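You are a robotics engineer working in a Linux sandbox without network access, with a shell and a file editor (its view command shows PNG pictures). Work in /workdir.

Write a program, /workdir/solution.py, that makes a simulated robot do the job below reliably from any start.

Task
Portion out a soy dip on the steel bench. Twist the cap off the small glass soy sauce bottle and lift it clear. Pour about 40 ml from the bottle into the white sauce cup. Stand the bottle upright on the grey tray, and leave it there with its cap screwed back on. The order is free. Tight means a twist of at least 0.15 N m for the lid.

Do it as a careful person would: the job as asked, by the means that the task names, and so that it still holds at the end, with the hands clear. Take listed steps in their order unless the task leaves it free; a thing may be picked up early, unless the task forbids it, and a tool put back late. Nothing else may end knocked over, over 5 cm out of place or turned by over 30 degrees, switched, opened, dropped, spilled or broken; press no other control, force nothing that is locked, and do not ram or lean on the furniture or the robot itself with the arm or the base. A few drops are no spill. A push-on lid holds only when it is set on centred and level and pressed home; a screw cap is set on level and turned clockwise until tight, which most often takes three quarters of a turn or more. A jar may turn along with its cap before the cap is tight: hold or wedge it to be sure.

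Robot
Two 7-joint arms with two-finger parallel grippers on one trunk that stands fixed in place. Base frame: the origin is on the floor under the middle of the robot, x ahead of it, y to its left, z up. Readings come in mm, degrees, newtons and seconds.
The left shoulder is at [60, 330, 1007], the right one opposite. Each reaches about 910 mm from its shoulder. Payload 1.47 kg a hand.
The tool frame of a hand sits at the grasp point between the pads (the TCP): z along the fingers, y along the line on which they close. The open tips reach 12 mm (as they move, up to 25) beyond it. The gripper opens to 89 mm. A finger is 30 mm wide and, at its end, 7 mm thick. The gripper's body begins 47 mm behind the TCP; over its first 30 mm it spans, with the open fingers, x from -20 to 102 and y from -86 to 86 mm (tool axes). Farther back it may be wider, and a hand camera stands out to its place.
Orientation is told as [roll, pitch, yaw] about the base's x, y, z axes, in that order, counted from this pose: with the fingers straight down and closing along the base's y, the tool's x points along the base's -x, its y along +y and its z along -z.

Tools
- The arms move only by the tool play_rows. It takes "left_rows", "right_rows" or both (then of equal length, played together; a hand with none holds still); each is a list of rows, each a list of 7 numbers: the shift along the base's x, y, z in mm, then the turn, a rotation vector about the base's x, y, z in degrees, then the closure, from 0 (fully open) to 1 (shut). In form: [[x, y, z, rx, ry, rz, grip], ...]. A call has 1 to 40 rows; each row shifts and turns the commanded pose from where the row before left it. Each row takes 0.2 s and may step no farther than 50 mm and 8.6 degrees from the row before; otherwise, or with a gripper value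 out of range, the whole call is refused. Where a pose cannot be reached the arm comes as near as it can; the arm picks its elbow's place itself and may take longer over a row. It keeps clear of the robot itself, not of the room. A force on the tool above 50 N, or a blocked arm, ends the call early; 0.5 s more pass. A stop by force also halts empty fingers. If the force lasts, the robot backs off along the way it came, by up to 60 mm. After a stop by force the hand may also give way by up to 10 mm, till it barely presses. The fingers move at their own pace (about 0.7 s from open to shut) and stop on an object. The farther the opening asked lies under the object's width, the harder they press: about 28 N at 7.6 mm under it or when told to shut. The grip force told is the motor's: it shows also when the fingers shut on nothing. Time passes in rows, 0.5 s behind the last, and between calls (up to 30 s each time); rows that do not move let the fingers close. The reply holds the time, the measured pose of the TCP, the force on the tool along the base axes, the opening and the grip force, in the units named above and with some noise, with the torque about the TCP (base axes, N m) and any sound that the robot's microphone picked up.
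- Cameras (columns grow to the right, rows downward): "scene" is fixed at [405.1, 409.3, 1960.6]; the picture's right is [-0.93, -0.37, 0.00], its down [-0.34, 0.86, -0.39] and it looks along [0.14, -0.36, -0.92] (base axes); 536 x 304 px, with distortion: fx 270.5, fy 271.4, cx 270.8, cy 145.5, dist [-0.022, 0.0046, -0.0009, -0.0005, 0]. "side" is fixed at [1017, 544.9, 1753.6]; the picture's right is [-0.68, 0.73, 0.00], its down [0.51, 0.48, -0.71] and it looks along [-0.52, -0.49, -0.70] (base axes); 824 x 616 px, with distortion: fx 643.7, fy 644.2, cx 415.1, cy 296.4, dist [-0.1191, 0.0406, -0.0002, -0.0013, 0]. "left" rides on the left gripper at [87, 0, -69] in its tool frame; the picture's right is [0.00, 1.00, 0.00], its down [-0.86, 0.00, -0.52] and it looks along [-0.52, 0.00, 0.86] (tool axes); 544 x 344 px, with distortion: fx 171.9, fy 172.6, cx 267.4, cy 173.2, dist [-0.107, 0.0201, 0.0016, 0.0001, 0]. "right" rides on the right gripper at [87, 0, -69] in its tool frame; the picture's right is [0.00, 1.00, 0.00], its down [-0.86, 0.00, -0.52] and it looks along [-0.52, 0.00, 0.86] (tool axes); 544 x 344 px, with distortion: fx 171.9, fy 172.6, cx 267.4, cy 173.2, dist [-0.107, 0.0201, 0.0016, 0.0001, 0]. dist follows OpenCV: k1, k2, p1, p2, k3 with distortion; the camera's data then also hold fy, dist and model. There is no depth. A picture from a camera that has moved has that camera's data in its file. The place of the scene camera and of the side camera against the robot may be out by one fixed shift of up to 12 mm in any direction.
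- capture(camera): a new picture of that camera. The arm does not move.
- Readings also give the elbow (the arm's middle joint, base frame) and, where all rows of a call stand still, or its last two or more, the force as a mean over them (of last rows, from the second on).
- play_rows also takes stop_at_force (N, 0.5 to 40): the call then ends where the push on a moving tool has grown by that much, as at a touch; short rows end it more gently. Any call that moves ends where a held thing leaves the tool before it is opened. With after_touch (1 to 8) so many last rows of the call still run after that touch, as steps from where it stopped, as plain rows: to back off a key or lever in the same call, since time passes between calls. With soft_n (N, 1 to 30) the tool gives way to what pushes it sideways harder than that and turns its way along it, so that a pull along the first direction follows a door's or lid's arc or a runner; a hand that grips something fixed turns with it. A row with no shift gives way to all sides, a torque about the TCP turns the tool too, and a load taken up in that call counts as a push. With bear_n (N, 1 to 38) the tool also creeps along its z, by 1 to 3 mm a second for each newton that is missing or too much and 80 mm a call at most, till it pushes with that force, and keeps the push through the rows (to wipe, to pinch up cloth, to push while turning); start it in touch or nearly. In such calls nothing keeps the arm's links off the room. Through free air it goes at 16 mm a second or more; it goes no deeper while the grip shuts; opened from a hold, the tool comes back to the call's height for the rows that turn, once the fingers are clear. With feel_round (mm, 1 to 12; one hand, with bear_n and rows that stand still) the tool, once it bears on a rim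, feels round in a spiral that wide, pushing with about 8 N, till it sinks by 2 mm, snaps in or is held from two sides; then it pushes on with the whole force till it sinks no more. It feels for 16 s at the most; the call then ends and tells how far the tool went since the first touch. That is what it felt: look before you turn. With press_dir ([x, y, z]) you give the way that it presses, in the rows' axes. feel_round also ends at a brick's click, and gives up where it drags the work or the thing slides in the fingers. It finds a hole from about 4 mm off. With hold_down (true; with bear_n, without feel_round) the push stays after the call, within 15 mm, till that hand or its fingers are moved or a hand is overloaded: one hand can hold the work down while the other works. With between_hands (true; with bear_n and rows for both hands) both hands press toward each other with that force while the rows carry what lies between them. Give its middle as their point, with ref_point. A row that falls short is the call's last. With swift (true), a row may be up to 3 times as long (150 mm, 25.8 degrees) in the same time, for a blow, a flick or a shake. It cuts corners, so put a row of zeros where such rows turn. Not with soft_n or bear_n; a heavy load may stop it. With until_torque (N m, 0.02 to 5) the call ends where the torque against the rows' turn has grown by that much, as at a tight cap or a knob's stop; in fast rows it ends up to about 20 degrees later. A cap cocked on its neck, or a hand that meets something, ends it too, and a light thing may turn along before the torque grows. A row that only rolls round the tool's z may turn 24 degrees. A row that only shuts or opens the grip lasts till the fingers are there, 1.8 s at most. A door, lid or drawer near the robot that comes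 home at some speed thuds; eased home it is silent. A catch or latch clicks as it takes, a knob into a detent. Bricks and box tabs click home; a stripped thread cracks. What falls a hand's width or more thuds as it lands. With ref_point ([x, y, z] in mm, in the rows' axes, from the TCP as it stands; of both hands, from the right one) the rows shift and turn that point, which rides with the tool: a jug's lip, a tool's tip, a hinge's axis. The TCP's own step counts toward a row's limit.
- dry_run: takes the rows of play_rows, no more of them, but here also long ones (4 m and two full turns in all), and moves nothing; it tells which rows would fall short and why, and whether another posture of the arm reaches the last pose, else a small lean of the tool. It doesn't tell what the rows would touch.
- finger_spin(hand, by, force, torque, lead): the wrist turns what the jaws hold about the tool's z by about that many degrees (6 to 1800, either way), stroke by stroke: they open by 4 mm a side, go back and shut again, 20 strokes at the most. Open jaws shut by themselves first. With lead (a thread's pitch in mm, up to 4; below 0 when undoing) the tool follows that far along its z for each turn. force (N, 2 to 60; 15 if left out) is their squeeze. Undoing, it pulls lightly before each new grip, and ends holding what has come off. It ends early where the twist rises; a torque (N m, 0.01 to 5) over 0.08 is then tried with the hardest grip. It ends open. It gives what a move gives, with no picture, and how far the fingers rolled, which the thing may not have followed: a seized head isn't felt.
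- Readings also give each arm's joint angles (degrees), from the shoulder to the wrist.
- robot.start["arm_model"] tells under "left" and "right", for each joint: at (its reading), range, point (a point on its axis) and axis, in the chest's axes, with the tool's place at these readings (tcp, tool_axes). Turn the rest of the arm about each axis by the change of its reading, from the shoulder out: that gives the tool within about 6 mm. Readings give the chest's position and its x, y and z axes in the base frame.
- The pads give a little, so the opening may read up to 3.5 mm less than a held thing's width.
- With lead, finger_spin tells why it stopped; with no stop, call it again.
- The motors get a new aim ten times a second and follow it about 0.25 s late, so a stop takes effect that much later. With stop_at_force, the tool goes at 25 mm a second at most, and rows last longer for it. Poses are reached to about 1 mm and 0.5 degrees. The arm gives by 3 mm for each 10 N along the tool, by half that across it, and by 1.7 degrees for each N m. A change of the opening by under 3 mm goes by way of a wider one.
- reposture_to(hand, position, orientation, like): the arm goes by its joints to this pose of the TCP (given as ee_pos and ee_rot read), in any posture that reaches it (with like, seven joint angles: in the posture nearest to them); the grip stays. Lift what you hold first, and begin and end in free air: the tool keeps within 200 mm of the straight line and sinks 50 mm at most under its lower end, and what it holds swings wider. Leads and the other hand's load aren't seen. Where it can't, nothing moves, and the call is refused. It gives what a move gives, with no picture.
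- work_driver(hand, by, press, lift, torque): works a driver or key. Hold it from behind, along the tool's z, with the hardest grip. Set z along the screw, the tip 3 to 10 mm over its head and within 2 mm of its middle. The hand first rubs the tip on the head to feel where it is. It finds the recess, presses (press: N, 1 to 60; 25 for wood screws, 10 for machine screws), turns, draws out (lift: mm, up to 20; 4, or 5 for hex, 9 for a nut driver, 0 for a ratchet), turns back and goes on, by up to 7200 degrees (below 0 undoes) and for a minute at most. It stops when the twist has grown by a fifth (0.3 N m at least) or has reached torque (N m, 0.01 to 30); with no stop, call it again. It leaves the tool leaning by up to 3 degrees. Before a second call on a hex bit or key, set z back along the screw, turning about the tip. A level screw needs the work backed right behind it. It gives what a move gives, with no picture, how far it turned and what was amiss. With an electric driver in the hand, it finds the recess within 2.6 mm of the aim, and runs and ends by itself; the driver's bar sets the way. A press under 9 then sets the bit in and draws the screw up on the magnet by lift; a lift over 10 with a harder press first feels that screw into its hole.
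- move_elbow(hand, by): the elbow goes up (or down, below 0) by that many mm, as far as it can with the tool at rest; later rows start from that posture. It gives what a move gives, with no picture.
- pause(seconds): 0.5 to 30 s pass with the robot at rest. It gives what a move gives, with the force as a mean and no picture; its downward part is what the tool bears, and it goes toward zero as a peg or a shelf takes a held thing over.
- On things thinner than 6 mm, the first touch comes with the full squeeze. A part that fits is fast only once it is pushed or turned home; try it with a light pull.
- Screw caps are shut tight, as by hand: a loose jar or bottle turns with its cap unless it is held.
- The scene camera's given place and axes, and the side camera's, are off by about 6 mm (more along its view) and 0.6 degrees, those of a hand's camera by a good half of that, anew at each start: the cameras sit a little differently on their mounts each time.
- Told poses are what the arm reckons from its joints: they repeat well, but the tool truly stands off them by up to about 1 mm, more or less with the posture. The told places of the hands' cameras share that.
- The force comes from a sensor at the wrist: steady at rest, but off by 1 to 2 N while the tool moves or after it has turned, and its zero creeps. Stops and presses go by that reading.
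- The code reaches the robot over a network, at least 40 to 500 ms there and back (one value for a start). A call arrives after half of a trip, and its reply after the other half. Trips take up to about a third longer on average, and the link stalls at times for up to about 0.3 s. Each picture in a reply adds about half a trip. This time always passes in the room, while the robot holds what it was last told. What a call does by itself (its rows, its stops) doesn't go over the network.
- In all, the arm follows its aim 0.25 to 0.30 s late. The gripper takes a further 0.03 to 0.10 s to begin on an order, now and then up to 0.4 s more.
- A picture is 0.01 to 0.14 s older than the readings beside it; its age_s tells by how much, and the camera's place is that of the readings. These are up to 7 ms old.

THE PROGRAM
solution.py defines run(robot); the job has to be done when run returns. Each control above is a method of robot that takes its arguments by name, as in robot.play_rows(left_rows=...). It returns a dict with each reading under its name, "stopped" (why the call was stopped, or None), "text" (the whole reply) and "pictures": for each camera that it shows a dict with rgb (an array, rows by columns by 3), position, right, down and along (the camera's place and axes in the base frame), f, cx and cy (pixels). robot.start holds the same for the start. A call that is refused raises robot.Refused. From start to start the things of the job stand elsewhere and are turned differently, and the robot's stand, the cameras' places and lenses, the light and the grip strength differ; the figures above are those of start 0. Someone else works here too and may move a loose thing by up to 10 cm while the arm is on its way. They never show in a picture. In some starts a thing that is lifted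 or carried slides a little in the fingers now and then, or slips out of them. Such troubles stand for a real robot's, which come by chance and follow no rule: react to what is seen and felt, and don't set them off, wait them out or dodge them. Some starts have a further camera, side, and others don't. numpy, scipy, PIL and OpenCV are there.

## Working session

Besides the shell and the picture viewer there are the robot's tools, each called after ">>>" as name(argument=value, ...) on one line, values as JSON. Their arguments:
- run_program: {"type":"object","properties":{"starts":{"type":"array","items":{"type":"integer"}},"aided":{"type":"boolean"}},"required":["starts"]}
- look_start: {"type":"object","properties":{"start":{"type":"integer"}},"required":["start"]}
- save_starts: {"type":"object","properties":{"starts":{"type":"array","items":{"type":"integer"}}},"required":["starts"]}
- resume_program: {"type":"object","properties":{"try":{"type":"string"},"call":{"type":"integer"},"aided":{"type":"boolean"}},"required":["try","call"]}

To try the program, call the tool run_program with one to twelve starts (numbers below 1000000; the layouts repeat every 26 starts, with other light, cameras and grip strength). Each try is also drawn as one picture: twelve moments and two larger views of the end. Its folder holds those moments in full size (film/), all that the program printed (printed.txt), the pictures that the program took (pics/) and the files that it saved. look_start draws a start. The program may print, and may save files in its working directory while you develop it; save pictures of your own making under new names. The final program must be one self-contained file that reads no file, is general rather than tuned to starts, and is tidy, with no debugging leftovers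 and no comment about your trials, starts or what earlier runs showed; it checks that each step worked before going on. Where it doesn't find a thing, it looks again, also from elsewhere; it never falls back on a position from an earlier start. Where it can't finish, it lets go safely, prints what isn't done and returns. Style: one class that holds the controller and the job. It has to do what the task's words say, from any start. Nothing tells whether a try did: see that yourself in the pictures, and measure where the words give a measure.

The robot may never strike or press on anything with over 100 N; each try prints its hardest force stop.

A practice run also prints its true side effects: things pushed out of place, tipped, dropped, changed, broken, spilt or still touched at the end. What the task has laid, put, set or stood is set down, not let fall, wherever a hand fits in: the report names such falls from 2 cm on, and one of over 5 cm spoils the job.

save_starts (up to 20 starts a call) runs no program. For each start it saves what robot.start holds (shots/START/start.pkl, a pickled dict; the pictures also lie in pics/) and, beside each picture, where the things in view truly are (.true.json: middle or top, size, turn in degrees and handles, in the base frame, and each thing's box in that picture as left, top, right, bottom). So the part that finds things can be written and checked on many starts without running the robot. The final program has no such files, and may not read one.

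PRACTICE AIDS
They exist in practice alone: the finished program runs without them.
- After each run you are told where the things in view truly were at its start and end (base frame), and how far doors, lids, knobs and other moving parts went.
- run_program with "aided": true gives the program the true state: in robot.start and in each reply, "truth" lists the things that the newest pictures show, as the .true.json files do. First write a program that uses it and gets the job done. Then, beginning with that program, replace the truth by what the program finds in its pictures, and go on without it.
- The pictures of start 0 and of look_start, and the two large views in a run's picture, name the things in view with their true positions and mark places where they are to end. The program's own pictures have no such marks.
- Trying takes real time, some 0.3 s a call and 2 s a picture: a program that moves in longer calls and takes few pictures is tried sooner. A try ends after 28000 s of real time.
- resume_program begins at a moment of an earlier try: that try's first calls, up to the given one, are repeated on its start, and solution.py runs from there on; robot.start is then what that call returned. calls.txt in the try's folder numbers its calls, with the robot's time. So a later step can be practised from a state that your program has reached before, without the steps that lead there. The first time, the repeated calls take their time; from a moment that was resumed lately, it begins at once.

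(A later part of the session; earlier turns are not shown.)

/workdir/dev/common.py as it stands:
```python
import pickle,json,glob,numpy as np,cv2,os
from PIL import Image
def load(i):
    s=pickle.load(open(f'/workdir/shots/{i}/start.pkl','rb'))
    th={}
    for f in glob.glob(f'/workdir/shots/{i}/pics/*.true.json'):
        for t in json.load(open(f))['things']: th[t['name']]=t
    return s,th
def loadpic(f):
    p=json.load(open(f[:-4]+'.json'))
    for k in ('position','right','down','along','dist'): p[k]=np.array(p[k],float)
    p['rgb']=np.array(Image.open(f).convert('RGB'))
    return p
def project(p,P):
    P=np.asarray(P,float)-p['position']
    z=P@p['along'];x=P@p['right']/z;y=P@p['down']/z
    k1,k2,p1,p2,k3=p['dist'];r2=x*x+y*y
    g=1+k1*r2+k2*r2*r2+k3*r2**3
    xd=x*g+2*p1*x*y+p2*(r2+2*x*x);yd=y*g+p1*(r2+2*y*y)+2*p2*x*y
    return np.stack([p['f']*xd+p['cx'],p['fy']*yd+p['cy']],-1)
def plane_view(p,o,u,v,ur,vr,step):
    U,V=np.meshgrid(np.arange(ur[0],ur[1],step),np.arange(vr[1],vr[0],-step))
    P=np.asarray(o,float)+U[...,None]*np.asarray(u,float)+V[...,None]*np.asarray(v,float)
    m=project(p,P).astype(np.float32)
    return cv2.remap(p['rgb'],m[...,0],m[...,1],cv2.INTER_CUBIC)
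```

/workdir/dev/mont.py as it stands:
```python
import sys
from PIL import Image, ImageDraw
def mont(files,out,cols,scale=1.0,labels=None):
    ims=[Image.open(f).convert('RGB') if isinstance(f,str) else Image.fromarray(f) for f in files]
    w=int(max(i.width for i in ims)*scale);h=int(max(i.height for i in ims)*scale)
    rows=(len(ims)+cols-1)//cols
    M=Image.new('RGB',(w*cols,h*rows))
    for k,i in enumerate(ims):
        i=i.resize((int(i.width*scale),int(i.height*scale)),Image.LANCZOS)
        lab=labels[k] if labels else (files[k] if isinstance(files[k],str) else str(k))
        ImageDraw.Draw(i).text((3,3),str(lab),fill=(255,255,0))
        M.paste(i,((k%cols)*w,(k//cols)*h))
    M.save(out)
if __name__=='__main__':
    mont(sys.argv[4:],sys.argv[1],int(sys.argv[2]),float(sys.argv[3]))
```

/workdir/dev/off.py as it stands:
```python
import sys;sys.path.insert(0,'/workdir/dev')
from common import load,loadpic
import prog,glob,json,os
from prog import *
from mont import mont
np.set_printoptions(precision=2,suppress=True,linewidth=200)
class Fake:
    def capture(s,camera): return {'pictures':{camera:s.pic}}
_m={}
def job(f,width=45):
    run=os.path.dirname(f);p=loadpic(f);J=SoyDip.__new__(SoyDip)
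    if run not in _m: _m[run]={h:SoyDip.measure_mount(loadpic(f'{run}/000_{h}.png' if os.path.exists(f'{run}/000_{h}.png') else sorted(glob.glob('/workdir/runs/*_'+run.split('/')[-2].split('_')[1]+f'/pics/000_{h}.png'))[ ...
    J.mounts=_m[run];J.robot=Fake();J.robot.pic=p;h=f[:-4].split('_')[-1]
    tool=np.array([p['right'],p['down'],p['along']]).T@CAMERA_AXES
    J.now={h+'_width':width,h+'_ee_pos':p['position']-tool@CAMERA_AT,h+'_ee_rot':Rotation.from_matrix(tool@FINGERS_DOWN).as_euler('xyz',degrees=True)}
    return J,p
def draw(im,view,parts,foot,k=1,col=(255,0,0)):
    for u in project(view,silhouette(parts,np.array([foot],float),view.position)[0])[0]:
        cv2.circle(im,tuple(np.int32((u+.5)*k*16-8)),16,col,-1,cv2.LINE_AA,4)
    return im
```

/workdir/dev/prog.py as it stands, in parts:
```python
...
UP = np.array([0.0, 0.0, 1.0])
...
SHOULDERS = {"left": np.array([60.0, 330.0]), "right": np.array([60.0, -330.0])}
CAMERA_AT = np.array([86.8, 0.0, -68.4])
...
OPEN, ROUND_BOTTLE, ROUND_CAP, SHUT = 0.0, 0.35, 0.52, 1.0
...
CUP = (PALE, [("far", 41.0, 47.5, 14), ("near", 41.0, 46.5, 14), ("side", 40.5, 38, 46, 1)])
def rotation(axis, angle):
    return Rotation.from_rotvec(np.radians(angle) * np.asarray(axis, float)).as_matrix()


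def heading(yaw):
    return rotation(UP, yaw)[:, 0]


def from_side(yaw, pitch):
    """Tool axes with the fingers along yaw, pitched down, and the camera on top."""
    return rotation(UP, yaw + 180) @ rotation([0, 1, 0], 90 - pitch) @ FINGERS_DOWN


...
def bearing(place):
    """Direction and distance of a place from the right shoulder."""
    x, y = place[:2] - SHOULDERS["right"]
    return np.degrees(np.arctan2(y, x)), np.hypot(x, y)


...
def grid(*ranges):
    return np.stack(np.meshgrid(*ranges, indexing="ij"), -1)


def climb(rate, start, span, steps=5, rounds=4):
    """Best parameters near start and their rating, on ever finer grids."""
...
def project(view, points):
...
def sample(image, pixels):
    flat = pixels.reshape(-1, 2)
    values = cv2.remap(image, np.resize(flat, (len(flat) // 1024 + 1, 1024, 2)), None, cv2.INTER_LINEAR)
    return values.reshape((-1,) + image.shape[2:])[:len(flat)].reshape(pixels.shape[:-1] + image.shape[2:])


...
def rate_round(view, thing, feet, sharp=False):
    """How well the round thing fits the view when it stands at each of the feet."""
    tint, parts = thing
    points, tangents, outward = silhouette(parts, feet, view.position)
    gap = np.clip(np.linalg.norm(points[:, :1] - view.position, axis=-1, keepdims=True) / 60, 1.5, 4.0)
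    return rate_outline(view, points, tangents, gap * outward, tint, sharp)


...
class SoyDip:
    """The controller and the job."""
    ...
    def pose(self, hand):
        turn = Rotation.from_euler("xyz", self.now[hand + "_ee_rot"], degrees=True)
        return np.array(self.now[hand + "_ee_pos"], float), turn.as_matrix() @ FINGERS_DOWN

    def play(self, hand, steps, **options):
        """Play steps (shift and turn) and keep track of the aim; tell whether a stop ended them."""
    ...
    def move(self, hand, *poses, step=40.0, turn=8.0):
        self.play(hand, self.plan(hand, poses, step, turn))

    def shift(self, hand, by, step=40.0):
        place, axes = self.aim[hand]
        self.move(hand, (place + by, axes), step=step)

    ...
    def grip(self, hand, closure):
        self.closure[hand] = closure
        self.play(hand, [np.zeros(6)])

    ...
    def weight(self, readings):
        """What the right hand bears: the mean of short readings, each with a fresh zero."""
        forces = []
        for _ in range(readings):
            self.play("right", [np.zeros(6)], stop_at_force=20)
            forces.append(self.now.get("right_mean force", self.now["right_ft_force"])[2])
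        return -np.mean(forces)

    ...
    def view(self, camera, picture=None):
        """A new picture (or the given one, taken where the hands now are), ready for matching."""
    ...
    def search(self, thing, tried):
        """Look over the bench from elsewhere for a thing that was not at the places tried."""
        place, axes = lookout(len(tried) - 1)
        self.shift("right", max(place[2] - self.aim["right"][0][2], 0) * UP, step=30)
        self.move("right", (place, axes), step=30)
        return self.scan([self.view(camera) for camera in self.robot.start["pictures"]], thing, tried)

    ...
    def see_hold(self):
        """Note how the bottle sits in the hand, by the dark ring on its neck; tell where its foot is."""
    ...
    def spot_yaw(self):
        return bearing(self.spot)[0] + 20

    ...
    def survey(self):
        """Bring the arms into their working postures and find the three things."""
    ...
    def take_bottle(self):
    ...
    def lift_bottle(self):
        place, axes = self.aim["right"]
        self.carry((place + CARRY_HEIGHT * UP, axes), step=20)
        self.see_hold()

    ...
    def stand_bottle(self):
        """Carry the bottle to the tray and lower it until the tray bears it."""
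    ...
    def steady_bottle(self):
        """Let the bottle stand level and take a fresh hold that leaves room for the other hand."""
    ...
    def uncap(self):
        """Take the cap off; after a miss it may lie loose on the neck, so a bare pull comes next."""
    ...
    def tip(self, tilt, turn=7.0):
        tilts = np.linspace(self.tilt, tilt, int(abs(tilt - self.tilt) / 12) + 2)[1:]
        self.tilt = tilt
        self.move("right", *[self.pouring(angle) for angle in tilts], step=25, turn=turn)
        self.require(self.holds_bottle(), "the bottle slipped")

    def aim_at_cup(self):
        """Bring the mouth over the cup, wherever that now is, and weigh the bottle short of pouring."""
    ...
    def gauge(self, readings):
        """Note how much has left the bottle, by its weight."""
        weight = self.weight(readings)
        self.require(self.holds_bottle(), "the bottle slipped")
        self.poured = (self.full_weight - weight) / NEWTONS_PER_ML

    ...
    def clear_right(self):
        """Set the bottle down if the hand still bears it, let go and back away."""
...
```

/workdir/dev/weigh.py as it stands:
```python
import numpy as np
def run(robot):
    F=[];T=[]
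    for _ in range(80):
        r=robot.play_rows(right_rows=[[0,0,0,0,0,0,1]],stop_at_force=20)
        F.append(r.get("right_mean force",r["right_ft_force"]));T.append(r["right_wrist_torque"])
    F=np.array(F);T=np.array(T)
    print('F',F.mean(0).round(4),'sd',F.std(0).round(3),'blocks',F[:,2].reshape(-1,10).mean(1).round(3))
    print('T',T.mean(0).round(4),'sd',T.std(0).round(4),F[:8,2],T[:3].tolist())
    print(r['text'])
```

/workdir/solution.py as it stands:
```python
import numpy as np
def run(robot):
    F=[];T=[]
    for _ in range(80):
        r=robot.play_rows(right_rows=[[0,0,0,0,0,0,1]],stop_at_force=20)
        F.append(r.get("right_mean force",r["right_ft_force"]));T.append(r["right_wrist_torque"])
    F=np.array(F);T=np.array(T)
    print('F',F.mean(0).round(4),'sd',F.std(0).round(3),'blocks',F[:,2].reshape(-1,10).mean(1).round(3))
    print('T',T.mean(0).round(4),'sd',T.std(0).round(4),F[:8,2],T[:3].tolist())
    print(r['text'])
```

>>> resume_program(try="023_start54", call=115)

```text
start 54: the program ran to its end; ended at 189 s after 80 calls; force stops 0; side effects: soy is still touched; soy/cap is still touched; picture: runs/025_start54/film.png
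truly, at the start (base frame, mm): soy sauce bottle middle [795.0, -56.0, 1031.0], turned 20.0 degrees; sauce cup middle [667.0, -235.0, 964.0], turned -104.0 degrees; service tray middle [673.0, 431.0, 950.0], turned 90.0 degrees
truly, at the end (base frame, mm): soy sauce bottle middle [600.0, -207.0, 1098.0], turned 22.0 degrees; sauce cup middle [667.0, -235.0, 964.0], turned -104.0 degrees; service tray middle [673.0, 431.0, 950.0], turned 90.0 degrees; lid middle [570.0, 424.0, 1181.0], turned -2.0 degrees; corn cob piece middle [874.0, -307.0, 957.0], turned -90.0 degrees; tongs middle [880.0, -85.0, 955.0], turned -87.0 degrees; corn cob piece middle [888.0, -358.0, 957.0], turned -53.0 degrees; corn pan middle [910.0, -355.0, 965.0], turned -90.0 degrees; corn cob piece middle [944.0, -328.0, 957.0], turned -16.0 degrees; dish lid middle [875.0, 270.0, 987.0], turned -92.0 degrees; corn cob piece middle [930.0, -402.0, 957.0], turned 21.0 degrees; firm tofu block middle [875.0, 270.0, 957.0], turned -92.0 degrees; long dish middle [875.0, 270.0, 958.0], turned -92.0 degrees; dish lid middle [1000.0, -60.0, 987.0], turned -89.0 degrees
F [ 0.0029 -0.0038 -1.911 ] sd [0.032 0.032 0.033] blocks [-1.913 -1.919 -1.906 -1.905 -1.92  -1.91  -1.917 -1.898]
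T [-0.0136 -0.0173  0.0029] sd [0.0145 0.0106 0.0175] [-2.04 -1.91 -1.9  -1.89 -1.98 -1.92 -1.85 -1.92] [[-0.01, -0.02, 0.01], [0.0, -0.02, 0.0], [0.0, -0.02, 0.0]]
time_s: 189.1
left_ee_pos: [569.4, 424.3, 1199.0]
left_ee_rot: [-0.2, -0.1, -17.0]
left_ft_force: [-0.3, -0.2, 0.1]
left_mean force: [-0.1, -0.27, -0.13]
left_wrist_torque: [0.03, -0.04, 0.0]
left_width: 27.6
left_finger_force: 28.0
left_joint angles: [24.3, 24.5, -56.9, 54.7, 21.9, 109.9, 140.6]
left_elbow: [213.1, 309.0, 1262.2]
right_ee_pos: [592.1, -208.5, 1089.3]
right_ee_rot: [-69.0, 53.3, 167.1]
right_ft_force: [0.1, 0.1, -1.8]
right_mean force: [0.03, 0.02, -1.88]
right_wrist_torque: [-0.04, 0.0, 0.01]
right_width: 44.8
right_finger_force: 27.8
right_joint angles: [8.5, -3.9, -15.5, 126.9, 91.0, 63.5, -86.2]
right_elbow: [92.1, -339.0, 1303.1]
right joints allow a turn about the tool's z of: [260.0, -80.0]
chest position: [-0.1, 0.0, 1007.0]
chest axes: [[1.0, 0.0, 0.0], [0.0, 1.0, 0.0], [0.0, 0.0, 1.0]]
```

```bash
cd /workdir && cp dev/prog.py solution.py && cat > dev/wstat.py <<'E'
import glob,re,numpy as np,sys
np.set_printoptions(precision=3,suppress=True,linewidth=200)
Z=[];E=[]
for f in sorted(glob.glob('/workdir/runs/*/log.txt')):
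    L=open(f).read().split('\n');groups=[];g=[]
    for l in L:
        m=re.match(r"#\d+ (\S+) r play 1 \{'stop_at_force': 20\}.* F \[([^]]*)\]",l)
        if m: g.append([float(x) for x in m.group(2).split(',')])
        elif l.startswith('#') and g: groups.append(np.array(g));g=[]
    z=[g for g in groups if len(g)==12]
    if z:
        Z.append(z[0]);print(f.split('/')[-2],'%.3f sd %.3f'%(-z[0][:,2].mean(),z[0][:,2].std(ddof=1)),z[0][:,:2].mean(0),np.int32(np.round((-z[0][:,2]-2.38)*100)))
    e=[g for g in groups if len(g)==6]
    if e: E.append(e[-1]-e[-1][2:].mean(0))
Z=np.array(Z);E=np.array(E)
print(-Z[...,2].mean(0));print(Z[...,2].std(0));print(Z[...,0].std(0));print(Z[...,2].mean(1).std(),Z[...,0].mean(1).std())
print(-E[...,2].mean(0),E[...,2].std(0))
E
python3 dev/wstat.py
```

```text
017_start10 2.374 sd 0.015 [ 0.001 -0.002] [ 1 -3 -2  2 -2  0 -1 -1  0  1 -2  0]
017_start12 2.374 sd 0.040 [-0.013  0.003] [-8  7 -2 -2 -2 -5 -2 -1  4  2  1  1]
017_start13 2.373 sd 0.017 [0.001 0.   ] [ 1 -2 -2 -1  1 -1 -2  2 -1  2 -3 -2]
017_start15 2.389 sd 0.047 [-0.001 -0.017] [ 0 -5 -5 -3 -1  2  2 -1 -1 10  7  6]
017_start17 2.377 sd 0.016 [-0.013  0.009] [ 0  0  1 -2  0 -1  1  1 -4  1  1 -2]
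017_start18 2.378 sd 0.045 [-0.009  0.015] [-7  1  2  0 -9  9  0 -1  0  2 -1  2]
017_start19 2.375 sd 0.013 [-0.001 -0.007] [-1 -3 -1  1  0  1  1 -1  1 -1 -1 -2]
017_start21 2.383 sd 0.017 [ 0.002 -0.007] [ 0  1  1  1 -1  1 -1  0 -1  1  4 -3]
017_start22 2.373 sd 0.032 [-0.006 -0.003] [-8 -4  3 -2  0  0  4 -1  0  0  2 -2]
017_start7 2.373 sd 0.017 [0.002 0.002] [ 0  1 -1 -4 -1 -1  2 -1 -3  0  1 -1]
017_start8 2.384 sd 0.017 [0.005 0.002] [ 0  2  2 -1  1 -2  4  0 -2  1  0  0]
017_start9 2.353 sd 0.064 [-0.    -0.005] [  3   7   1  -8   4 -12   2  -2  -4  -3  -7 -13]
018_start17 2.369 sd 0.023 [-0.009  0.003] [ 1 -3  3  1 -3 -3 -2  2 -3 -3  0 -3]
018_start25 2.368 sd 0.047 [0.013 0.008] [  1  -3 -10   3  -3  -3   0  -5   8   1  -5   2]
018_start26 2.382 sd 0.038 [-0.005 -0.004] [ 5 -3  0  4  5 -6 -3  0 -3 -3  3  3]
018_start27 2.382 sd 0.017 [ 0.004 -0.   ] [ 0  2 -1  2  3  1 -3  0 -1  0  1 -1]
018_start28 2.371 sd 0.027 [-0.008 -0.001] [ 1 -2  0  0 -4  1 -3 -4  0 -4 -1  5]
018_start30 2.385 sd 0.074 [-0.017 -0.006] [18 -2 -9 -5 -5  9  0  5  3  0 -4 -4]
018_start32 2.384 sd 0.022 [ 0.007 -0.003] [-1  1 -3  5  2  0 -1  2  1  1 -3  1]
018_start34 2.384 sd 0.015 [ 0.011 -0.002] [ 1 -1  2 -2  0  2 -1  0  1  3  1 -1]
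018_start36 2.378 sd 0.024 [-0.009  0.006] [ 1 -1  2 -2  3 -4  0 -2  0  4 -3  0]
018_start38 2.366 sd 0.047 [-0.007 -0.001] [-14  -4   0   0  -5   4   1   1  -2   2  -2   2]
019_start17 2.380 sd 0.024 [-0.008 -0.014] [ 2 -3 -3 -2 -1 -1  4  0  1  0 -1  4]
019_start19 2.378 sd 0.014 [-0.002 -0.007] [ 0 -2  0  2  2 -1 -3  0  0  0  0  0]
019_start20 2.382 sd 0.018 [-0.001 -0.003] [ 0  2  3 -2  1 -2 -2  2  1 -2  0  1]
019_start21 2.382 sd 0.031 [0.004 0.003] [ 2 -2 -1 -4 -4  4 -1  3  3  5 -1 -2]
019_start27 2.384 sd 0.014 [0.001 0.006] [-2  0  2 -1  1  1  2 -1  1  2  1 -1]
019_start28 2.372 sd 0.061 [-0.007  0.014] [ 12  -6   1 -10   5  -5   2  -1  -7  -4  -1   4]
019_start29 2.383 sd 0.040 [-0.012  0.017] [-7 -5  2  6  3  2  4  0  0 -3  4 -3]
019_start30 2.388 sd 0.044 [-0.009 -0.011] [ 2 -3  7  0 -7 -4  1 -1  5  1  0  8]
019_start32 2.383 sd 0.018 [0.004 0.006] [-4  1  1  1 -2  3  1  0  0  1  1  1]
019_start34 2.378 sd 0.022 [-0.011  0.002] [-4  1  1 -1  1  1  2  0  3  0 -3 -3]
019_start36 2.387 sd 0.018 [ 0.009 -0.01 ] [ 1 -3  3  1  2  2  0  3  0 -1  1 -1]
019_start38 2.393 sd 0.042 [-0.01   0.011] [10 -4  4  7 -3  0 -1 -1 -1  4  2 -2]
020_start31 2.379 sd 0.024 [-0.002  0.001] [ 0  1 -3  1 -1  6 -3  0  0 -2  0  0]
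020_start33 2.389 sd 0.023 [0.007 0.   ] [ 6 -2  1  2  2  0 -2  3 -1  2  1 -1]
020_start35 2.372 sd 0.045 [-0.007 -0.006] [-13  -2  -1   2  -1   1  -2   3   3  -3   4   0]
020_start37 2.377 sd 0.035 [0.001 0.006] [-8 -1  1  0  0  5 -2  3 -2  4  0 -3]
022_start16 2.403 sd 0.138 [-0.013  0.027] [44 -6 -9 -7  1  3 -3  1  4 -3  0  2]
022_start27 2.379 sd 0.016 [-0.003 -0.006] [ 3  2  0  0 -2  1 -1  0  1 -2 -1 -2]
022_start32 2.380 sd 0.032 [ 0.   -0.01] [ 0  0  1  5 -3  0  0 -6  0 -1 -2  6]
022_start38 2.382 sd 0.028 [-0.005 -0.003] [ 7 -1  0 -1 -2 -1  2  4 -2 -2 -2  0]
022_start42 2.379 sd 0.052 [-0.    -0.006] [-5  1  7 -4  8 -2 -2 -6 -4 -5  5  6]
022_start47 2.375 sd 0.032 [-0.    -0.007] [ 8 -2 -1 -3 -2  1  1 -4 -3 -2 -1  2]
[2.391 2.369 2.379 2.375 2.376 2.381 2.379 2.379 2.379 2.381 2.379 2.381]
[0.088 0.028 0.034 0.034 0.032 0.037 0.021 0.024 0.027 0.028 0.026 0.035]
[0.065 0.025 0.024 0.022 0.028 0.023 0.033 0.026 0.03  0.032 0.03  0.033]
0.007819286538112407 0.006905246928743663
[-0.014 -0.003  0.001 -0.001 -0.002  0.002] [0.071 0.042 0.023 0.027 0.026 0.023]
```

```bash
cd /workdir && cat > dev/wstat2.py <<'E'
import glob,re,numpy as np,sys
for f in sorted(sum([glob.glob(f'/workdir/runs/{a}*/log.txt') for a in sys.argv[1:]],[])):
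    L=open(f).read().split('\n');g=[];o={};order=[]
    for l in L:
        m=re.match(r"#\d+ (\S+) r play 1 \{'stop_at_force': 20\}.* F \[([^]]*)\]",l)
        if m: g.append((2.38+float(m.group(2).split(',')[2]))/.0103)
        elif l.startswith('#'): g=[]
        m=re.search(r'< gauge.*\[ *(\S+) +(\S+?) *\]',l)
        if m: o.setdefault(m.group(1),[]).extend(g);g=[]
    s=f.split('/')[-2].replace('start','')
    for k,v in o.items():
        if np.median(v)>8: s+=' | %s: %.0f>%.0f'%(k,np.mean(v[1:3]),np.mean(v[3:])) if len(v)>6 else ' | %s: %.0f'%(k,np.mean(v[1:]))
    print(s)
E
python3 dev/wstat2.py 017 018 022
```

```text
017_10 | 85.5: 17>26 | 86.7: 35>39 | 35.: 43
017_12 | 85.5: 22>28 | 86.5: 25>42 | 35.: 37
017_13 | 85.5: 25>30 | 86.4: 33>37 | 86.8: 42>44 | 35.: 46
017_15 | 85.5: 24>31 | 86.2: 35>35 | 86.5: 39>42 | 35.: 44
017_17 | 85.5: 19>28 | 86.5: 35>39 | 35.: 41
017_18 | 85.5: 23>29 | 86.4: 38>40 | 35.: 41
017_19 | 85.5: 22>28 | 86.5: 34>39 | 35.: 41
017_21 | 85.5: 25>33 | 86.1: 35>37 | 86.4: 40>43 | 35.: 41
017_22 | 85.5: 22>31 | 86.3: 34>36 | 86.8: 35>42 | 35.: 45
017_7 | 85.5: 23>31 | 86.3: 36>39 | 35.: 42
017_8 | 85.5: 21>28 | 86.4: 35>40 | 35.: 42
017_9 | 85.5: 16>29 | 86.6: 37>39 | 86.9: 44 | 35.: 43
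018_17 | 85.5: 23>30 | 86.2: 37>39 | 35.: 42
018_19
018_25 | 85.5: 24>33 | 86.: 37>38 | 35.: 41
018_26 | 85.5: 25>29 | 86.2: 33>34 | 86.6: 39 | 35.: 41
018_27 | 85.5: 14>21 | 86.9: 28>35 | 87.2: 35>38 | 35.: 41
018_28 | 88.: 19>26 | 89.1: 31>35 | 89.4: 36 | 35.: 40
018_29
018_30 | 85.5: 18>27 | 86.4: 37>37 | 35.: 40
018_32 | 85.5: 20>26 | 86.4: 33>36 | 35.: 38
018_34 | 85.5: 22>28 | 86.3: 33>36 | 35.: 37
018_36 | 85.5: 17>24 | 86.6: 34>38 | 35.: 41
018_38 | 85.5: 27>27 | 86.5: 33>39 | 35.: 42
022_16 | 85.5: 22>31 | 85.8: 31>35 | 35.: 32
022_27 | 85.5: 19>28 | 86.4: 35>39 | 35.: 40
022_32 | 85.5: 20>29 | 86.2: 35>38 | 35.: 41
022_38 | 85.5: 17>30 | 86.1: 37>38 | 35.: 41
022_42 | 83.: 9 | 85.4: 22>30 | 86.: 36>36 | 35.: 37
022_47 | 85.5: 23>28 | 86.4: 36>36 | 35.: 41
```

```bash
cd /workdir && python3 - <<'E'
import cv2,numpy as np
ims=[cv2.imread(f'runs/023_start54/pics/{n}_right.png')[0:260,190:350] for n in('013','015','188')]+[cv2.imread(sorted(__import__('glob').glob(f'runs/023_start{s}/pics/*_right.png'))[-1])[0:260,190:350] for s in (53,)]
cv2.imwrite('v/lev.png',cv2.resize(np.hstack(ims),None,fx=2.4,fy=2.4,interpolation=cv2.INTER_CUBIC))
E
```

```text
(no output)
```

View /workdir/v/lev.png

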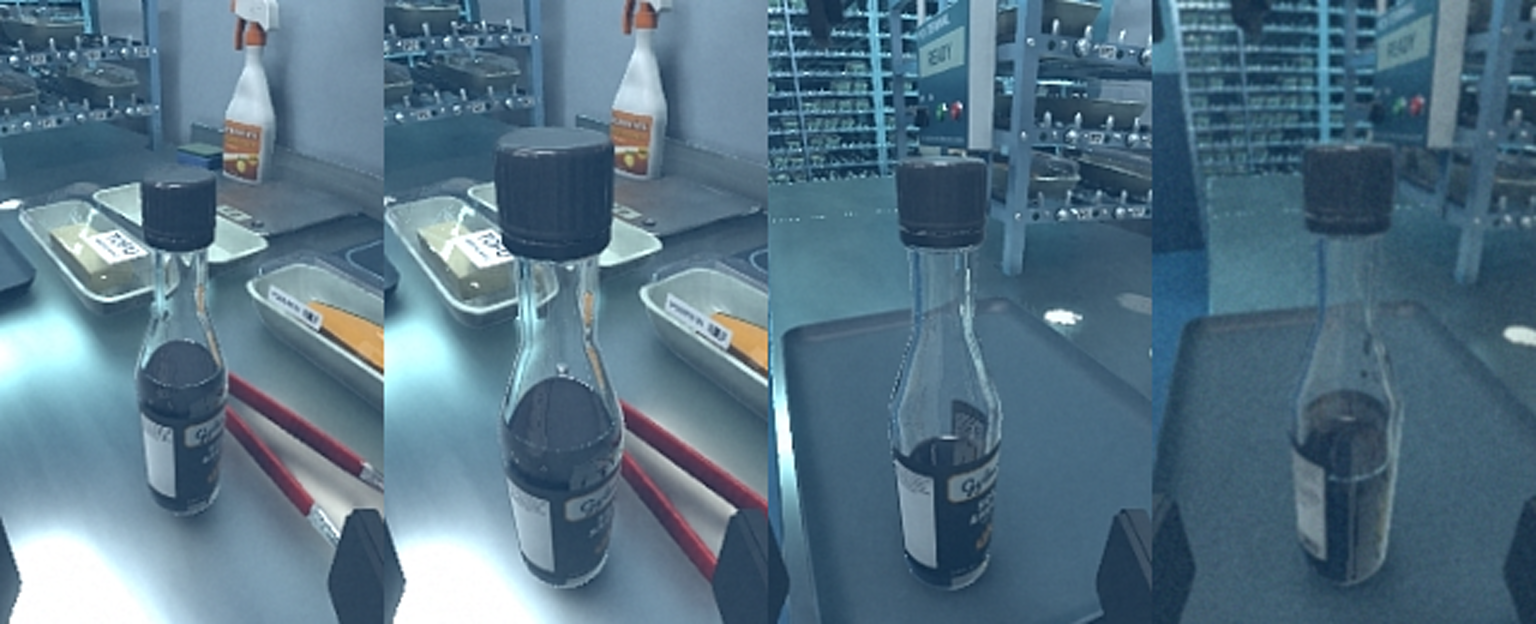

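```bash
cd /workdir && cat > dev/calib2.py <<'E'

import pickle
def run(robot):
    J=SoyDip(robot);out={'mount':J.mounts['right'],'pics':[]}
    def snap(tag):
        J.play('right',[np.zeros(6)]);r=robot.capture(camera='right');out['pics'].append((tag,r['pictures']['right'],J.bottle.copy(),J.cup.copy()));pickle.dump(out,open('cal.pkl','wb'))
    def look(tag):
        J.clear_right();J.grip('right',0.9);yaw=J.spot_yaw()
        axes=rotation(heading(yaw),90)@from_side(yaw,0);back=J.aim['right']
        at=lambda h,b=0:(J.bottle+h*UP-axes@[55,0,10+b],axes)
        J.move('right',at(210,70),at(104,70));J.move('right',at(104),step=15);snap(tag)
        J.move('right',at(80),step=10);snap(tag)
        J.move('right',at(104,70),at(210,70),back,step=25);J.grip('right',OPEN)
    def W(tag):
        J.weight(1);print(tag,'%.4f'%J.weight(30))
    def pour(tilts,tag):
        J.aim_at_cup();J.tip(72,4)
        for t in tilts: J.tip(t,1.6);robot.pause(seconds=3)
        robot.pause(seconds=4);J.tip(70,5);J.tip(35);W(tag);snap('cup'+tag);J.see_hold();J.tip(0);J.stand_bottle();J.steady_bottle()
    J.survey();J.take_bottle();J.lift_bottle();W('full');J.full_weight=2.38;J.stand_bottle();J.steady_bottle();J.uncap()
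    look('full')
    J.take_bottle();J.steady_bottle();J.lift_bottle();pour([80,83,85.5,88],'half');look('half')
    J.take_bottle();J.steady_bottle();J.lift_bottle();pour([86,90,92.5,95,98,102,106,110],'empty');look('empty')
    yaw=bearing(J.cup)[0]+40
    J.move('right',(J.aim['right'][0]+60*UP,J.aim['right'][1]),(J.cup+260*UP-60*heading(yaw),from_side(yaw,30)))
    for pitch,back,h in((30,40,100),(60,20,85)):
        J.move('right',(J.cup+h*UP-back*heading(yaw),from_side(yaw,pitch)),step=20);snap('cupnear')
E
cat dev/prog.py dev/calib2.py > solution.py
```

```text
(no output)
```

>>> run_program(starts=[53], aided=true)

```text
start 53: the program ran to its end; ended at 374 s after 307 calls; force stops 0; side effects: soy/cap is still touched; picture: runs/026_start53/film.png
truly, at the start (base frame, mm): soy sauce bottle middle [558.0, -10.0, 1031.0], turned -144.0 degrees; sauce cup middle [637.0, -120.0, 964.0], turned 153.0 degrees; service tray middle [575.0, 475.0, 950.0], turned -92.0 degrees; lid middle [558.0, -10.0, 1117.0], turned -144.0 degrees
truly, at the end (base frame, mm): soy sauce bottle middle [540.0, 356.0, 1035.0], turned -149.0 degrees; sauce cup middle [637.0, -120.0, 964.0], turned 153.0 degrees; service tray middle [575.0, 475.0, 950.0], turned -92.0 degrees; lid middle [502.0, 479.0, 1182.0], turned 175.0 degrees; tongs middle [830.0, -85.0, 955.0], turned -87.0 degrees; corn cob piece middle [824.0, -307.0, 957.0], turned -90.0 degrees; corn cob piece middle [838.0, -358.0, 957.0], turned -53.0 degrees; corn pan middle [860.0, -355.0, 965.0], turned -90.0 degrees; corn cob piece middle [894.0, -328.0, 957.0], turned -16.0 degrees; dish lid middle [950.0, -60.0, 987.0], turned -89.0 degrees; pumpkin slice middle [948.0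, -60.0, 956.0], turned -89.0 degrees; long dish middle [950.0, -60.0, 958.0], turned -89.0 degrees; corn cob piece middle [880.0, -402.0, 957.0], turned 21.0 degrees; dish lid middle [825.0, 270.0, 987.0], turned -92.0 degrees
full 2.4413
half 1.8350
empty 1.0683
```

```bash
cd /workdir && cp dev/prog.py solution.py && cat > dev/cal5.py <<'E'
from off import *
import pickle
D=pickle.load(open('/workdir/runs/026_start53/cal.pkl','rb'))
J=SoyDip.__new__(SoyDip);J.mounts={'right':D['mount']};J.now={'right_width':9}
out=[];cups=[]
for tag,p,b,c in D['pics']:
    v=J.view('right',p);b=np.array([540.5,356,944.])
    if tag.startswith('cup'): cups.append(p['rgb']);continue
    d=(b-v.position)*[1,1,0];dist=np.linalg.norm(d);d/=dist;s=np.cross(d,UP);print(tag,dist,v.position-b)
    g=grid(np.arange(135,-5,-.2),np.arange(-28,28,.2))
    im=np.uint8(sample(np.float32(p['rgb']),project(v,b+g[...,:1]*UP+g[...,1:]*s))).copy()
    for z in range(0,135,10): cv2.putText(im,str(z),(0,int((135-z)*5)+4),0,.35,(255,255,0));cv2.line(im,(270,int((135-z)*5)),(279,int((135-z)*5)),(255,255,0))
    out.append(im)
cv2.imwrite('/workdir/v/lev2.png',np.hstack(out)[...,::-1])
cv2.imwrite('/workdir/v/lev3.png',np.vstack([np.hstack(cups[:2]),np.hstack(cups[2:])])[...,::-1])
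E
python3 dev/cal5.py
```

```text
full 80.59438283370073 [ 11.38 -79.79 105.81]
full 80.17060236653359 [ 11.18 -79.39  81.81]
half 83.34523237928617 [ 11.19 -82.59 105.72]
half 82.88297176328099 [ 10.69 -82.19  81.32]
empty 82.51076677233111 [  7.4  -82.18 105.81]
empty 83.42426698618097 [  7.6  -83.08  81.61]
```

View /workdir/v/lev2.png

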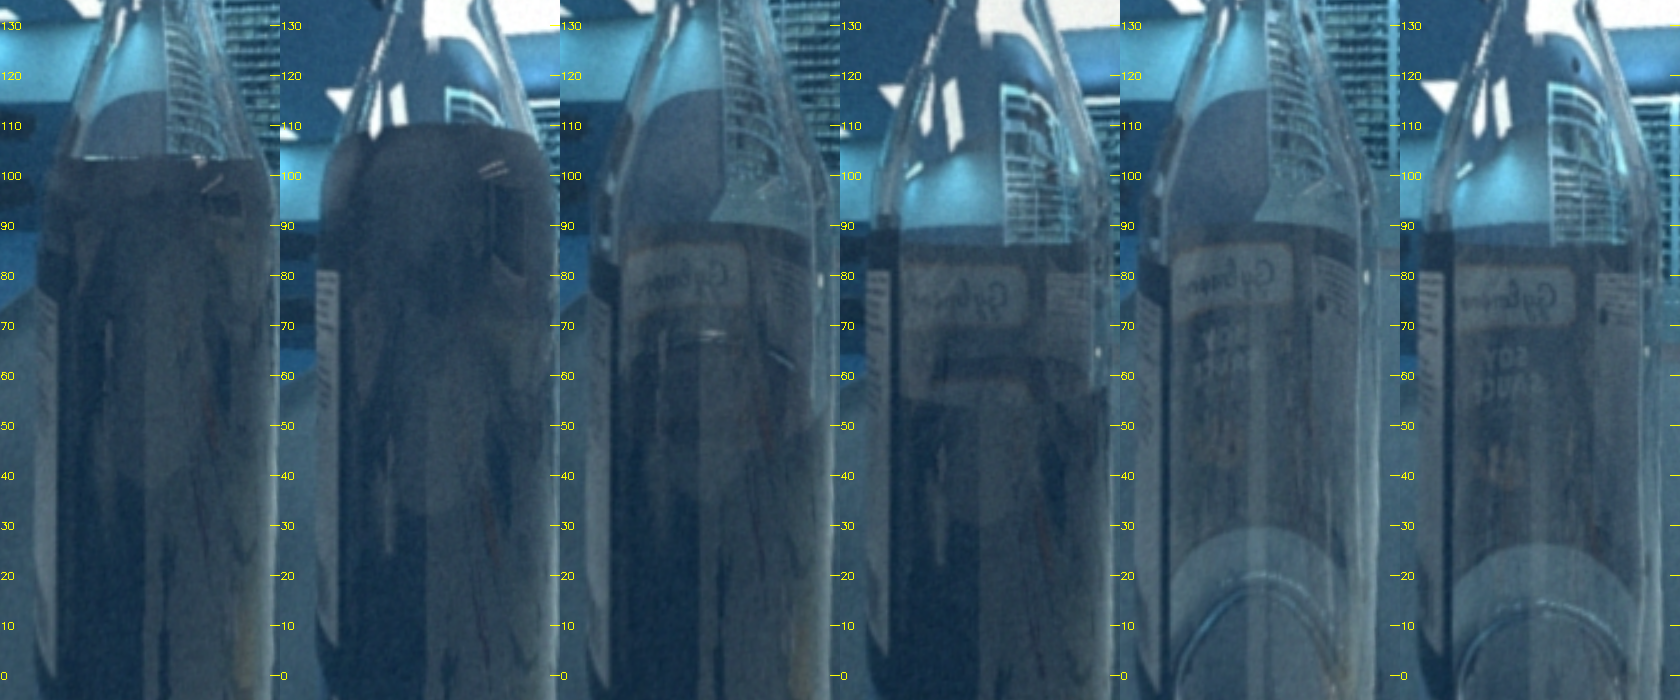

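View /workdir/v/lev3.png

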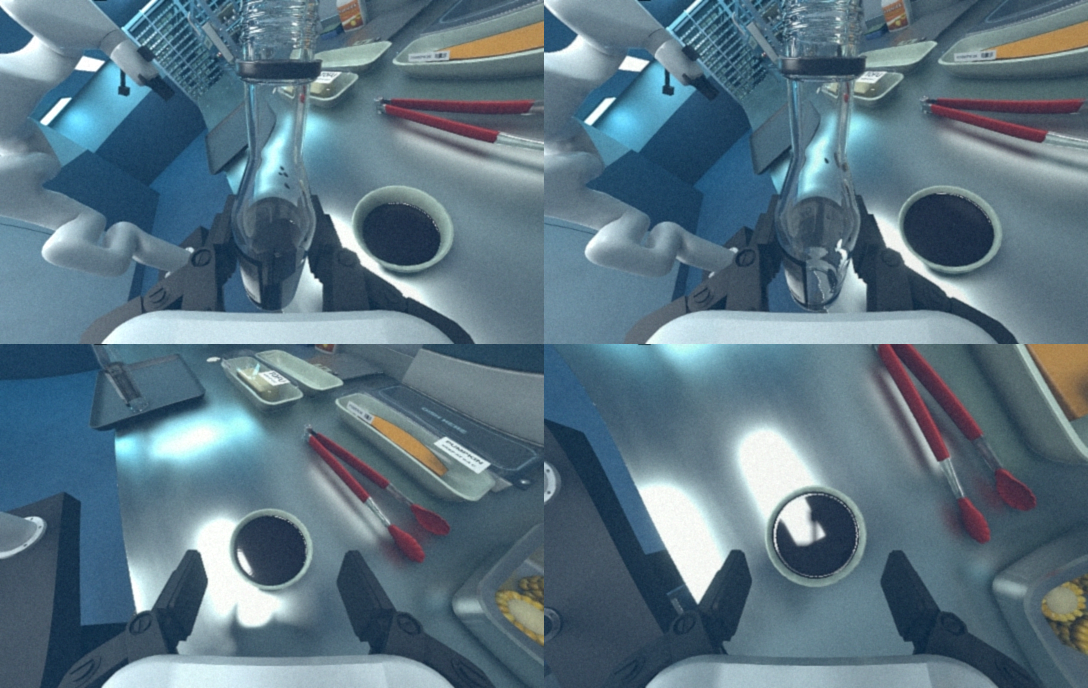

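```bash
cd /workdir && python3 -c "
import json,glob
for t in json.load(open(glob.glob('shots/1/**/*side*.true.json',recursive=True)[0])):
    if isinstance(t,dict) and t['name'][:3] in('soy','sau'): print(t)
" ; cat > dev/cal6.py <<'E'
from off import *
import pickle
from scipy.optimize import least_squares
D=pickle.load(open('/workdir/runs/026_start53/cal.pkl','rb'))
J=SoyDip.__new__(SoyDip);J.mounts={'right':D['mount']};J.now={'right_width':45}
out=[];c0=np.array([637.,-120,940])
a=np.linspace(0,2*np.pi,120,endpoint=False);rad=np.stack([np.cos(a),np.sin(a),0*a],-1)
for tag,p,b,c in D['pics']:
    if not tag.startswith('cup'): continue
    v=J.view('right',p);c,_=climb(lambda at:rate_round(v,CUP,at,True),c0,[4,4,0],17);cam=v.position-c
    d=-cam*[1,1,0];d/=np.linalg.norm(d);s=np.cross(d,UP)
    g=grid(np.arange(46,-46,-.2),np.arange(-46,46,.2))
    im=cv2.remap(p['rgb'],project(v,c+g[...,:1]*d+g[...,1:]*s+48*UP),None,cv2.INTER_CUBIC)
    # radial profiles along the view and across it
    print(tag,'c',c,'cam',np.hypot(*cam[:2]),cam[2])
    G=np.float32(im[...,1])
    for name,prof in(('along',G[:,215:245].mean(1)[::-1]),('across',G[215:245].mean(0))):
        dd=np.gradient(cv2.GaussianBlur(prof[None],(0,0),2)[0]);i=[k for k in range(2,458) if abs(dd[k])>.7 and abs(dd[k])>=abs(dd[k-2:k+3]).max()]
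        print('  ',name,['%.1f(%+.1f)'%(k*.2-46,dd[k]) for k in i])
    out.append(im)
cv2.imwrite('/workdir/v/lev3.png',np.hstack(out)[...,::-1])
E
python3 dev/cal6.py
```

```text
cuphalf c [ 637.78 -121.69  940.  ] cam 74.13707337059702 231.57311589079745
   along ['-45.4(-1.9)', '-42.8(+6.0)', '-40.8(+6.0)', '-37.8(-13.6)', '-17.0(-0.8)', '-10.8(-0.8)', '-3.6(+0.7)', '12.4(+0.8)', '19.2(+5.5)', '20.8(-1.4)', '22.4(+1.5)', '24.6(+1.0)', '28.0(+0.8)', '31.2(+1.0)', '34.0(+1.5)', '38.6(+2.8)', '41.0(-6.1)']
   across ['-43.8(-1.6)', '-39.4(-6.3)', '-37.0(-3.4)', '-30.4(-2.0)', '-29.4(-2.0)', '-8.6(+0.8)', '23.4(+0.8)', '27.8(+8.4)', '30.4(+2.6)', '33.2(+2.1)', '36.2(+1.7)', '38.0(+2.5)', '40.6(-5.2)']
cupempty c [ 637.08 -121.58  940.  ] cam 73.55507953427413 230.67377734398428
   along ['-45.2(-4.7)', '-42.4(+5.9)', '-40.4(+5.6)', '-37.2(-12.9)', '28.6(-1.5)', '30.8(+10.8)', '32.6(-4.1)', '34.2(+2.1)', '39.2(+3.1)', '41.4(-4.4)']
   across ['-43.6(-1.3)', '-39.2(-6.5)', '-35.4(-6.0)', '-15.4(-1.0)', '7.4(+0.8)', '9.0(-0.9)', '33.8(+3.0)', '35.6(+11.4)', '38.0(+2.2)', '40.8(-4.8)']
cupnear c [ 638.64 -120.69  940.  ] cam 57.515941932265015 205.51041975408089
   along ['-43.4(-8.5)', '-41.0(+7.5)', '-38.0(-15.2)', '30.8(+5.0)', '37.6(+2.8)', '40.4(-5.5)']
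   across ['-39.8(-8.4)', '-35.8(-5.2)', '-25.0(-0.8)', '-21.2(-0.8)', '-19.4(+0.7)', '-12.0(-0.7)', '33.4(+7.8)', '40.0(-5.0)']
cupnear c [ 638.29 -121.5   940.  ] cam 18.52370272775018 184.175164941189
   along ['-41.2(-6.5)', '-37.2(-7.8)', '-35.4(+16.3)', '-33.6(-14.6)', '-31.4(+1.3)', '-26.2(+1.7)', '-21.0(-2.8)', '-13.0(+3.9)', '-10.6(+2.7)', '1.8(-8.7)', '30.4(+7.7)', '31.8(-5.1)', '33.2(+8.2)', '37.2(+1.7)', '39.6(-5.0)', '44.6(+0.7)']
   across ['-39.6(+6.7)', '-36.8(-2.0)', '-34.0(-9.8)', '-32.8(+4.4)', '-31.6(-11.6)', '-11.2(+0.8)', '-6.8(+8.3)', '0.2(-4.0)', '3.4(+5.8)', '17.8(-9.7)', '30.2(-1.0)', '32.2(+19.0)', '34.2(-17.9)', '36.0(+6.7)', '39.6(+6.5)', '41.6(-7.5)']
```

View /workdir/v/lev3.png

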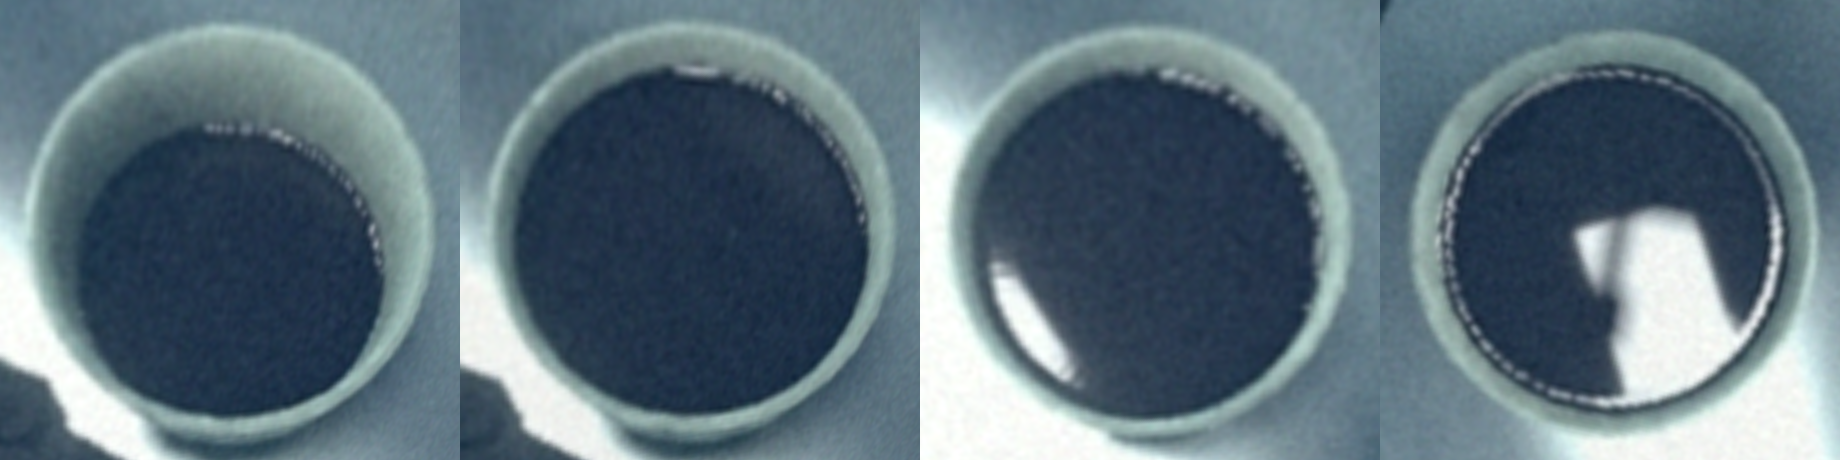

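```bash
cd /workdir && grep -n capture runs/026_start53/calls.txt | awk '{printf "%s ", $1}' | sed 's/[0-9]*://g'; cat > dev/calib3.py <<'E'

import pickle
def run(robot):
    J=SoyDip.__new__(SoyDip);J.robot=robot;J.now=robot.pause(seconds=.5);J.aim={h:J.pose(h) for h in SHOULDERS};J.closure={'left':1.0,'right':0.0}
    cup=np.array([637.,-120,940]);out=[]
    def snap(tag):
        J.play('right',[np.zeros(6)])
        P=[robot.capture(camera='right')['pictures']['right'] for _ in range(3)];P[0]['rgb']=np.uint8(np.mean([p['rgb'] for p in P],0))
        out.append((tag,P[0]));pickle.dump(out,open('cal.pkl','wb'))
    yaw=bearing(cup)[0]+40;J.grip('right',.9)
    J.shift('right',max(1210-J.aim['right'][0][2],0)*UP)
    J.move('right',(cup+260*UP-60*heading(yaw),from_side(yaw,30)))
    A=from_side(yaw,85);J.move('right',(cup+230*UP-A@CAMERA_AT,A),(cup+125*UP-A@CAMERA_AT,A),step=20);snap('top')
    J.move('right',(cup+230*UP-A@CAMERA_AT,A),(cup+200*UP-60*heading(yaw),from_side(yaw,30)))
    yaw+=20;A=rotation(heading(yaw),85)@from_side(yaw,0)
    at=lambda h:(cup+h*UP-A@[70,0,8],A)
    J.move('right',at(190));J.move('right',at(120),step=15);snap('side');J.move('right',at(95),step=10);snap('side')
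E
cat dev/prog.py dev/calib3.py > solution.py
```

```text
3 4 6 9 11 13 17 52 53 55 59 65 67 75 86 89 93 95 97 101 105 110 111 114 115 160 161 166 167 169 173 184 187 191 193 196 198 200 204 208 213 214 217 218 271 272 277 278 280 284 295 298 304 307 
```

>>> resume_program(try="026_start53", call=307)

```text
start 53: the program ran to its end; ended at 396 s after 21 calls; force stops 0; side effects: soy/cap is still touched; picture: runs/027_start53/film.png
truly, at the start (base frame, mm): soy sauce bottle middle [558.0, -10.0, 1031.0], turned -144.0 degrees; sauce cup middle [637.0, -120.0, 964.0], turned 153.0 degrees; service tray middle [575.0, 475.0, 950.0], turned -92.0 degrees; lid middle [558.0, -10.0, 1117.0], turned -144.0 degrees
truly, at the end (base frame, mm): soy sauce bottle middle [540.0, 356.0, 1035.0], turned -149.0 degrees; sauce cup middle [637.0, -120.0, 964.0], turned 153.0 degrees; service tray middle [575.0, 475.0, 950.0], turned -92.0 degrees; lid middle [502.0, 479.0, 1182.0], turned 175.0 degrees; tongs middle [830.0, -85.0, 955.0], turned -87.0 degrees; corn cob piece middle [824.0, -307.0, 957.0], turned -90.0 degrees; corn cob piece middle [838.0, -358.0, 957.0], turned -53.0 degrees; corn pan middle [860.0, -355.0, 965.0], turned -90.0 degrees; dish lid middle [950.0, -60.0, 987.0], turned -89.0 degrees; pumpkin slice middle [948.0, -60.0, 956.0], turned -89.0 degrees; long dish middle [950.0, -60.0, 958.0], turned -89.0 degrees; corn cob piece middle [894.0, -328.0, 957.0], turned -16.0 degrees; corn cob piece middle [880.0, -402.0, 957.0], turned 21.0 degrees; dish lid middle [825.0, 270.0, 987.0], turned -92.0 degrees
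```

>>> resume_program(try="026_start53", call=191)

```text
start 53: the program ran to its end; ended at 245 s after 21 calls; force stops 0; side effects: soy/cap is still touched; picture: runs/028_start53/film.png
truly, at the start (base frame, mm): soy sauce bottle middle [558.0, -10.0, 1031.0], turned -144.0 degrees; sauce cup middle [637.0, -120.0, 964.0], turned 153.0 degrees; service tray middle [575.0, 475.0, 950.0], turned -92.0 degrees; lid middle [558.0, -10.0, 1117.0], turned -144.0 degrees
truly, at the end (base frame, mm): soy sauce bottle middle [542.0, 355.0, 1035.0], turned -150.0 degrees; sauce cup middle [637.0, -120.0, 964.0], turned 153.0 degrees; service tray middle [575.0, 475.0, 950.0], turned -92.0 degrees; lid middle [502.0, 479.0, 1182.0], turned 175.0 degrees; tongs middle [830.0, -85.0, 955.0], turned -87.0 degrees; corn cob piece middle [824.0, -307.0, 957.0], turned -90.0 degrees; corn cob piece middle [838.0, -358.0, 957.0], turned -53.0 degrees; corn pan middle [860.0, -355.0, 965.0], turned -90.0 degrees; dish lid middle [950.0, -60.0, 987.0], turned -89.0 degrees; pumpkin slice middle [948.0, -60.0, 956.0], turned -89.0 degrees; long dish middle [950.0, -60.0, 958.0], turned -89.0 degrees; corn cob piece middle [894.0, -328.0, 957.0], turned -16.0 degrees; corn cob piece middle [880.0, -402.0, 957.0], turned 21.0 degrees; dish lid middle [825.0, 270.0, 987.0], turned -92.0 degrees
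```

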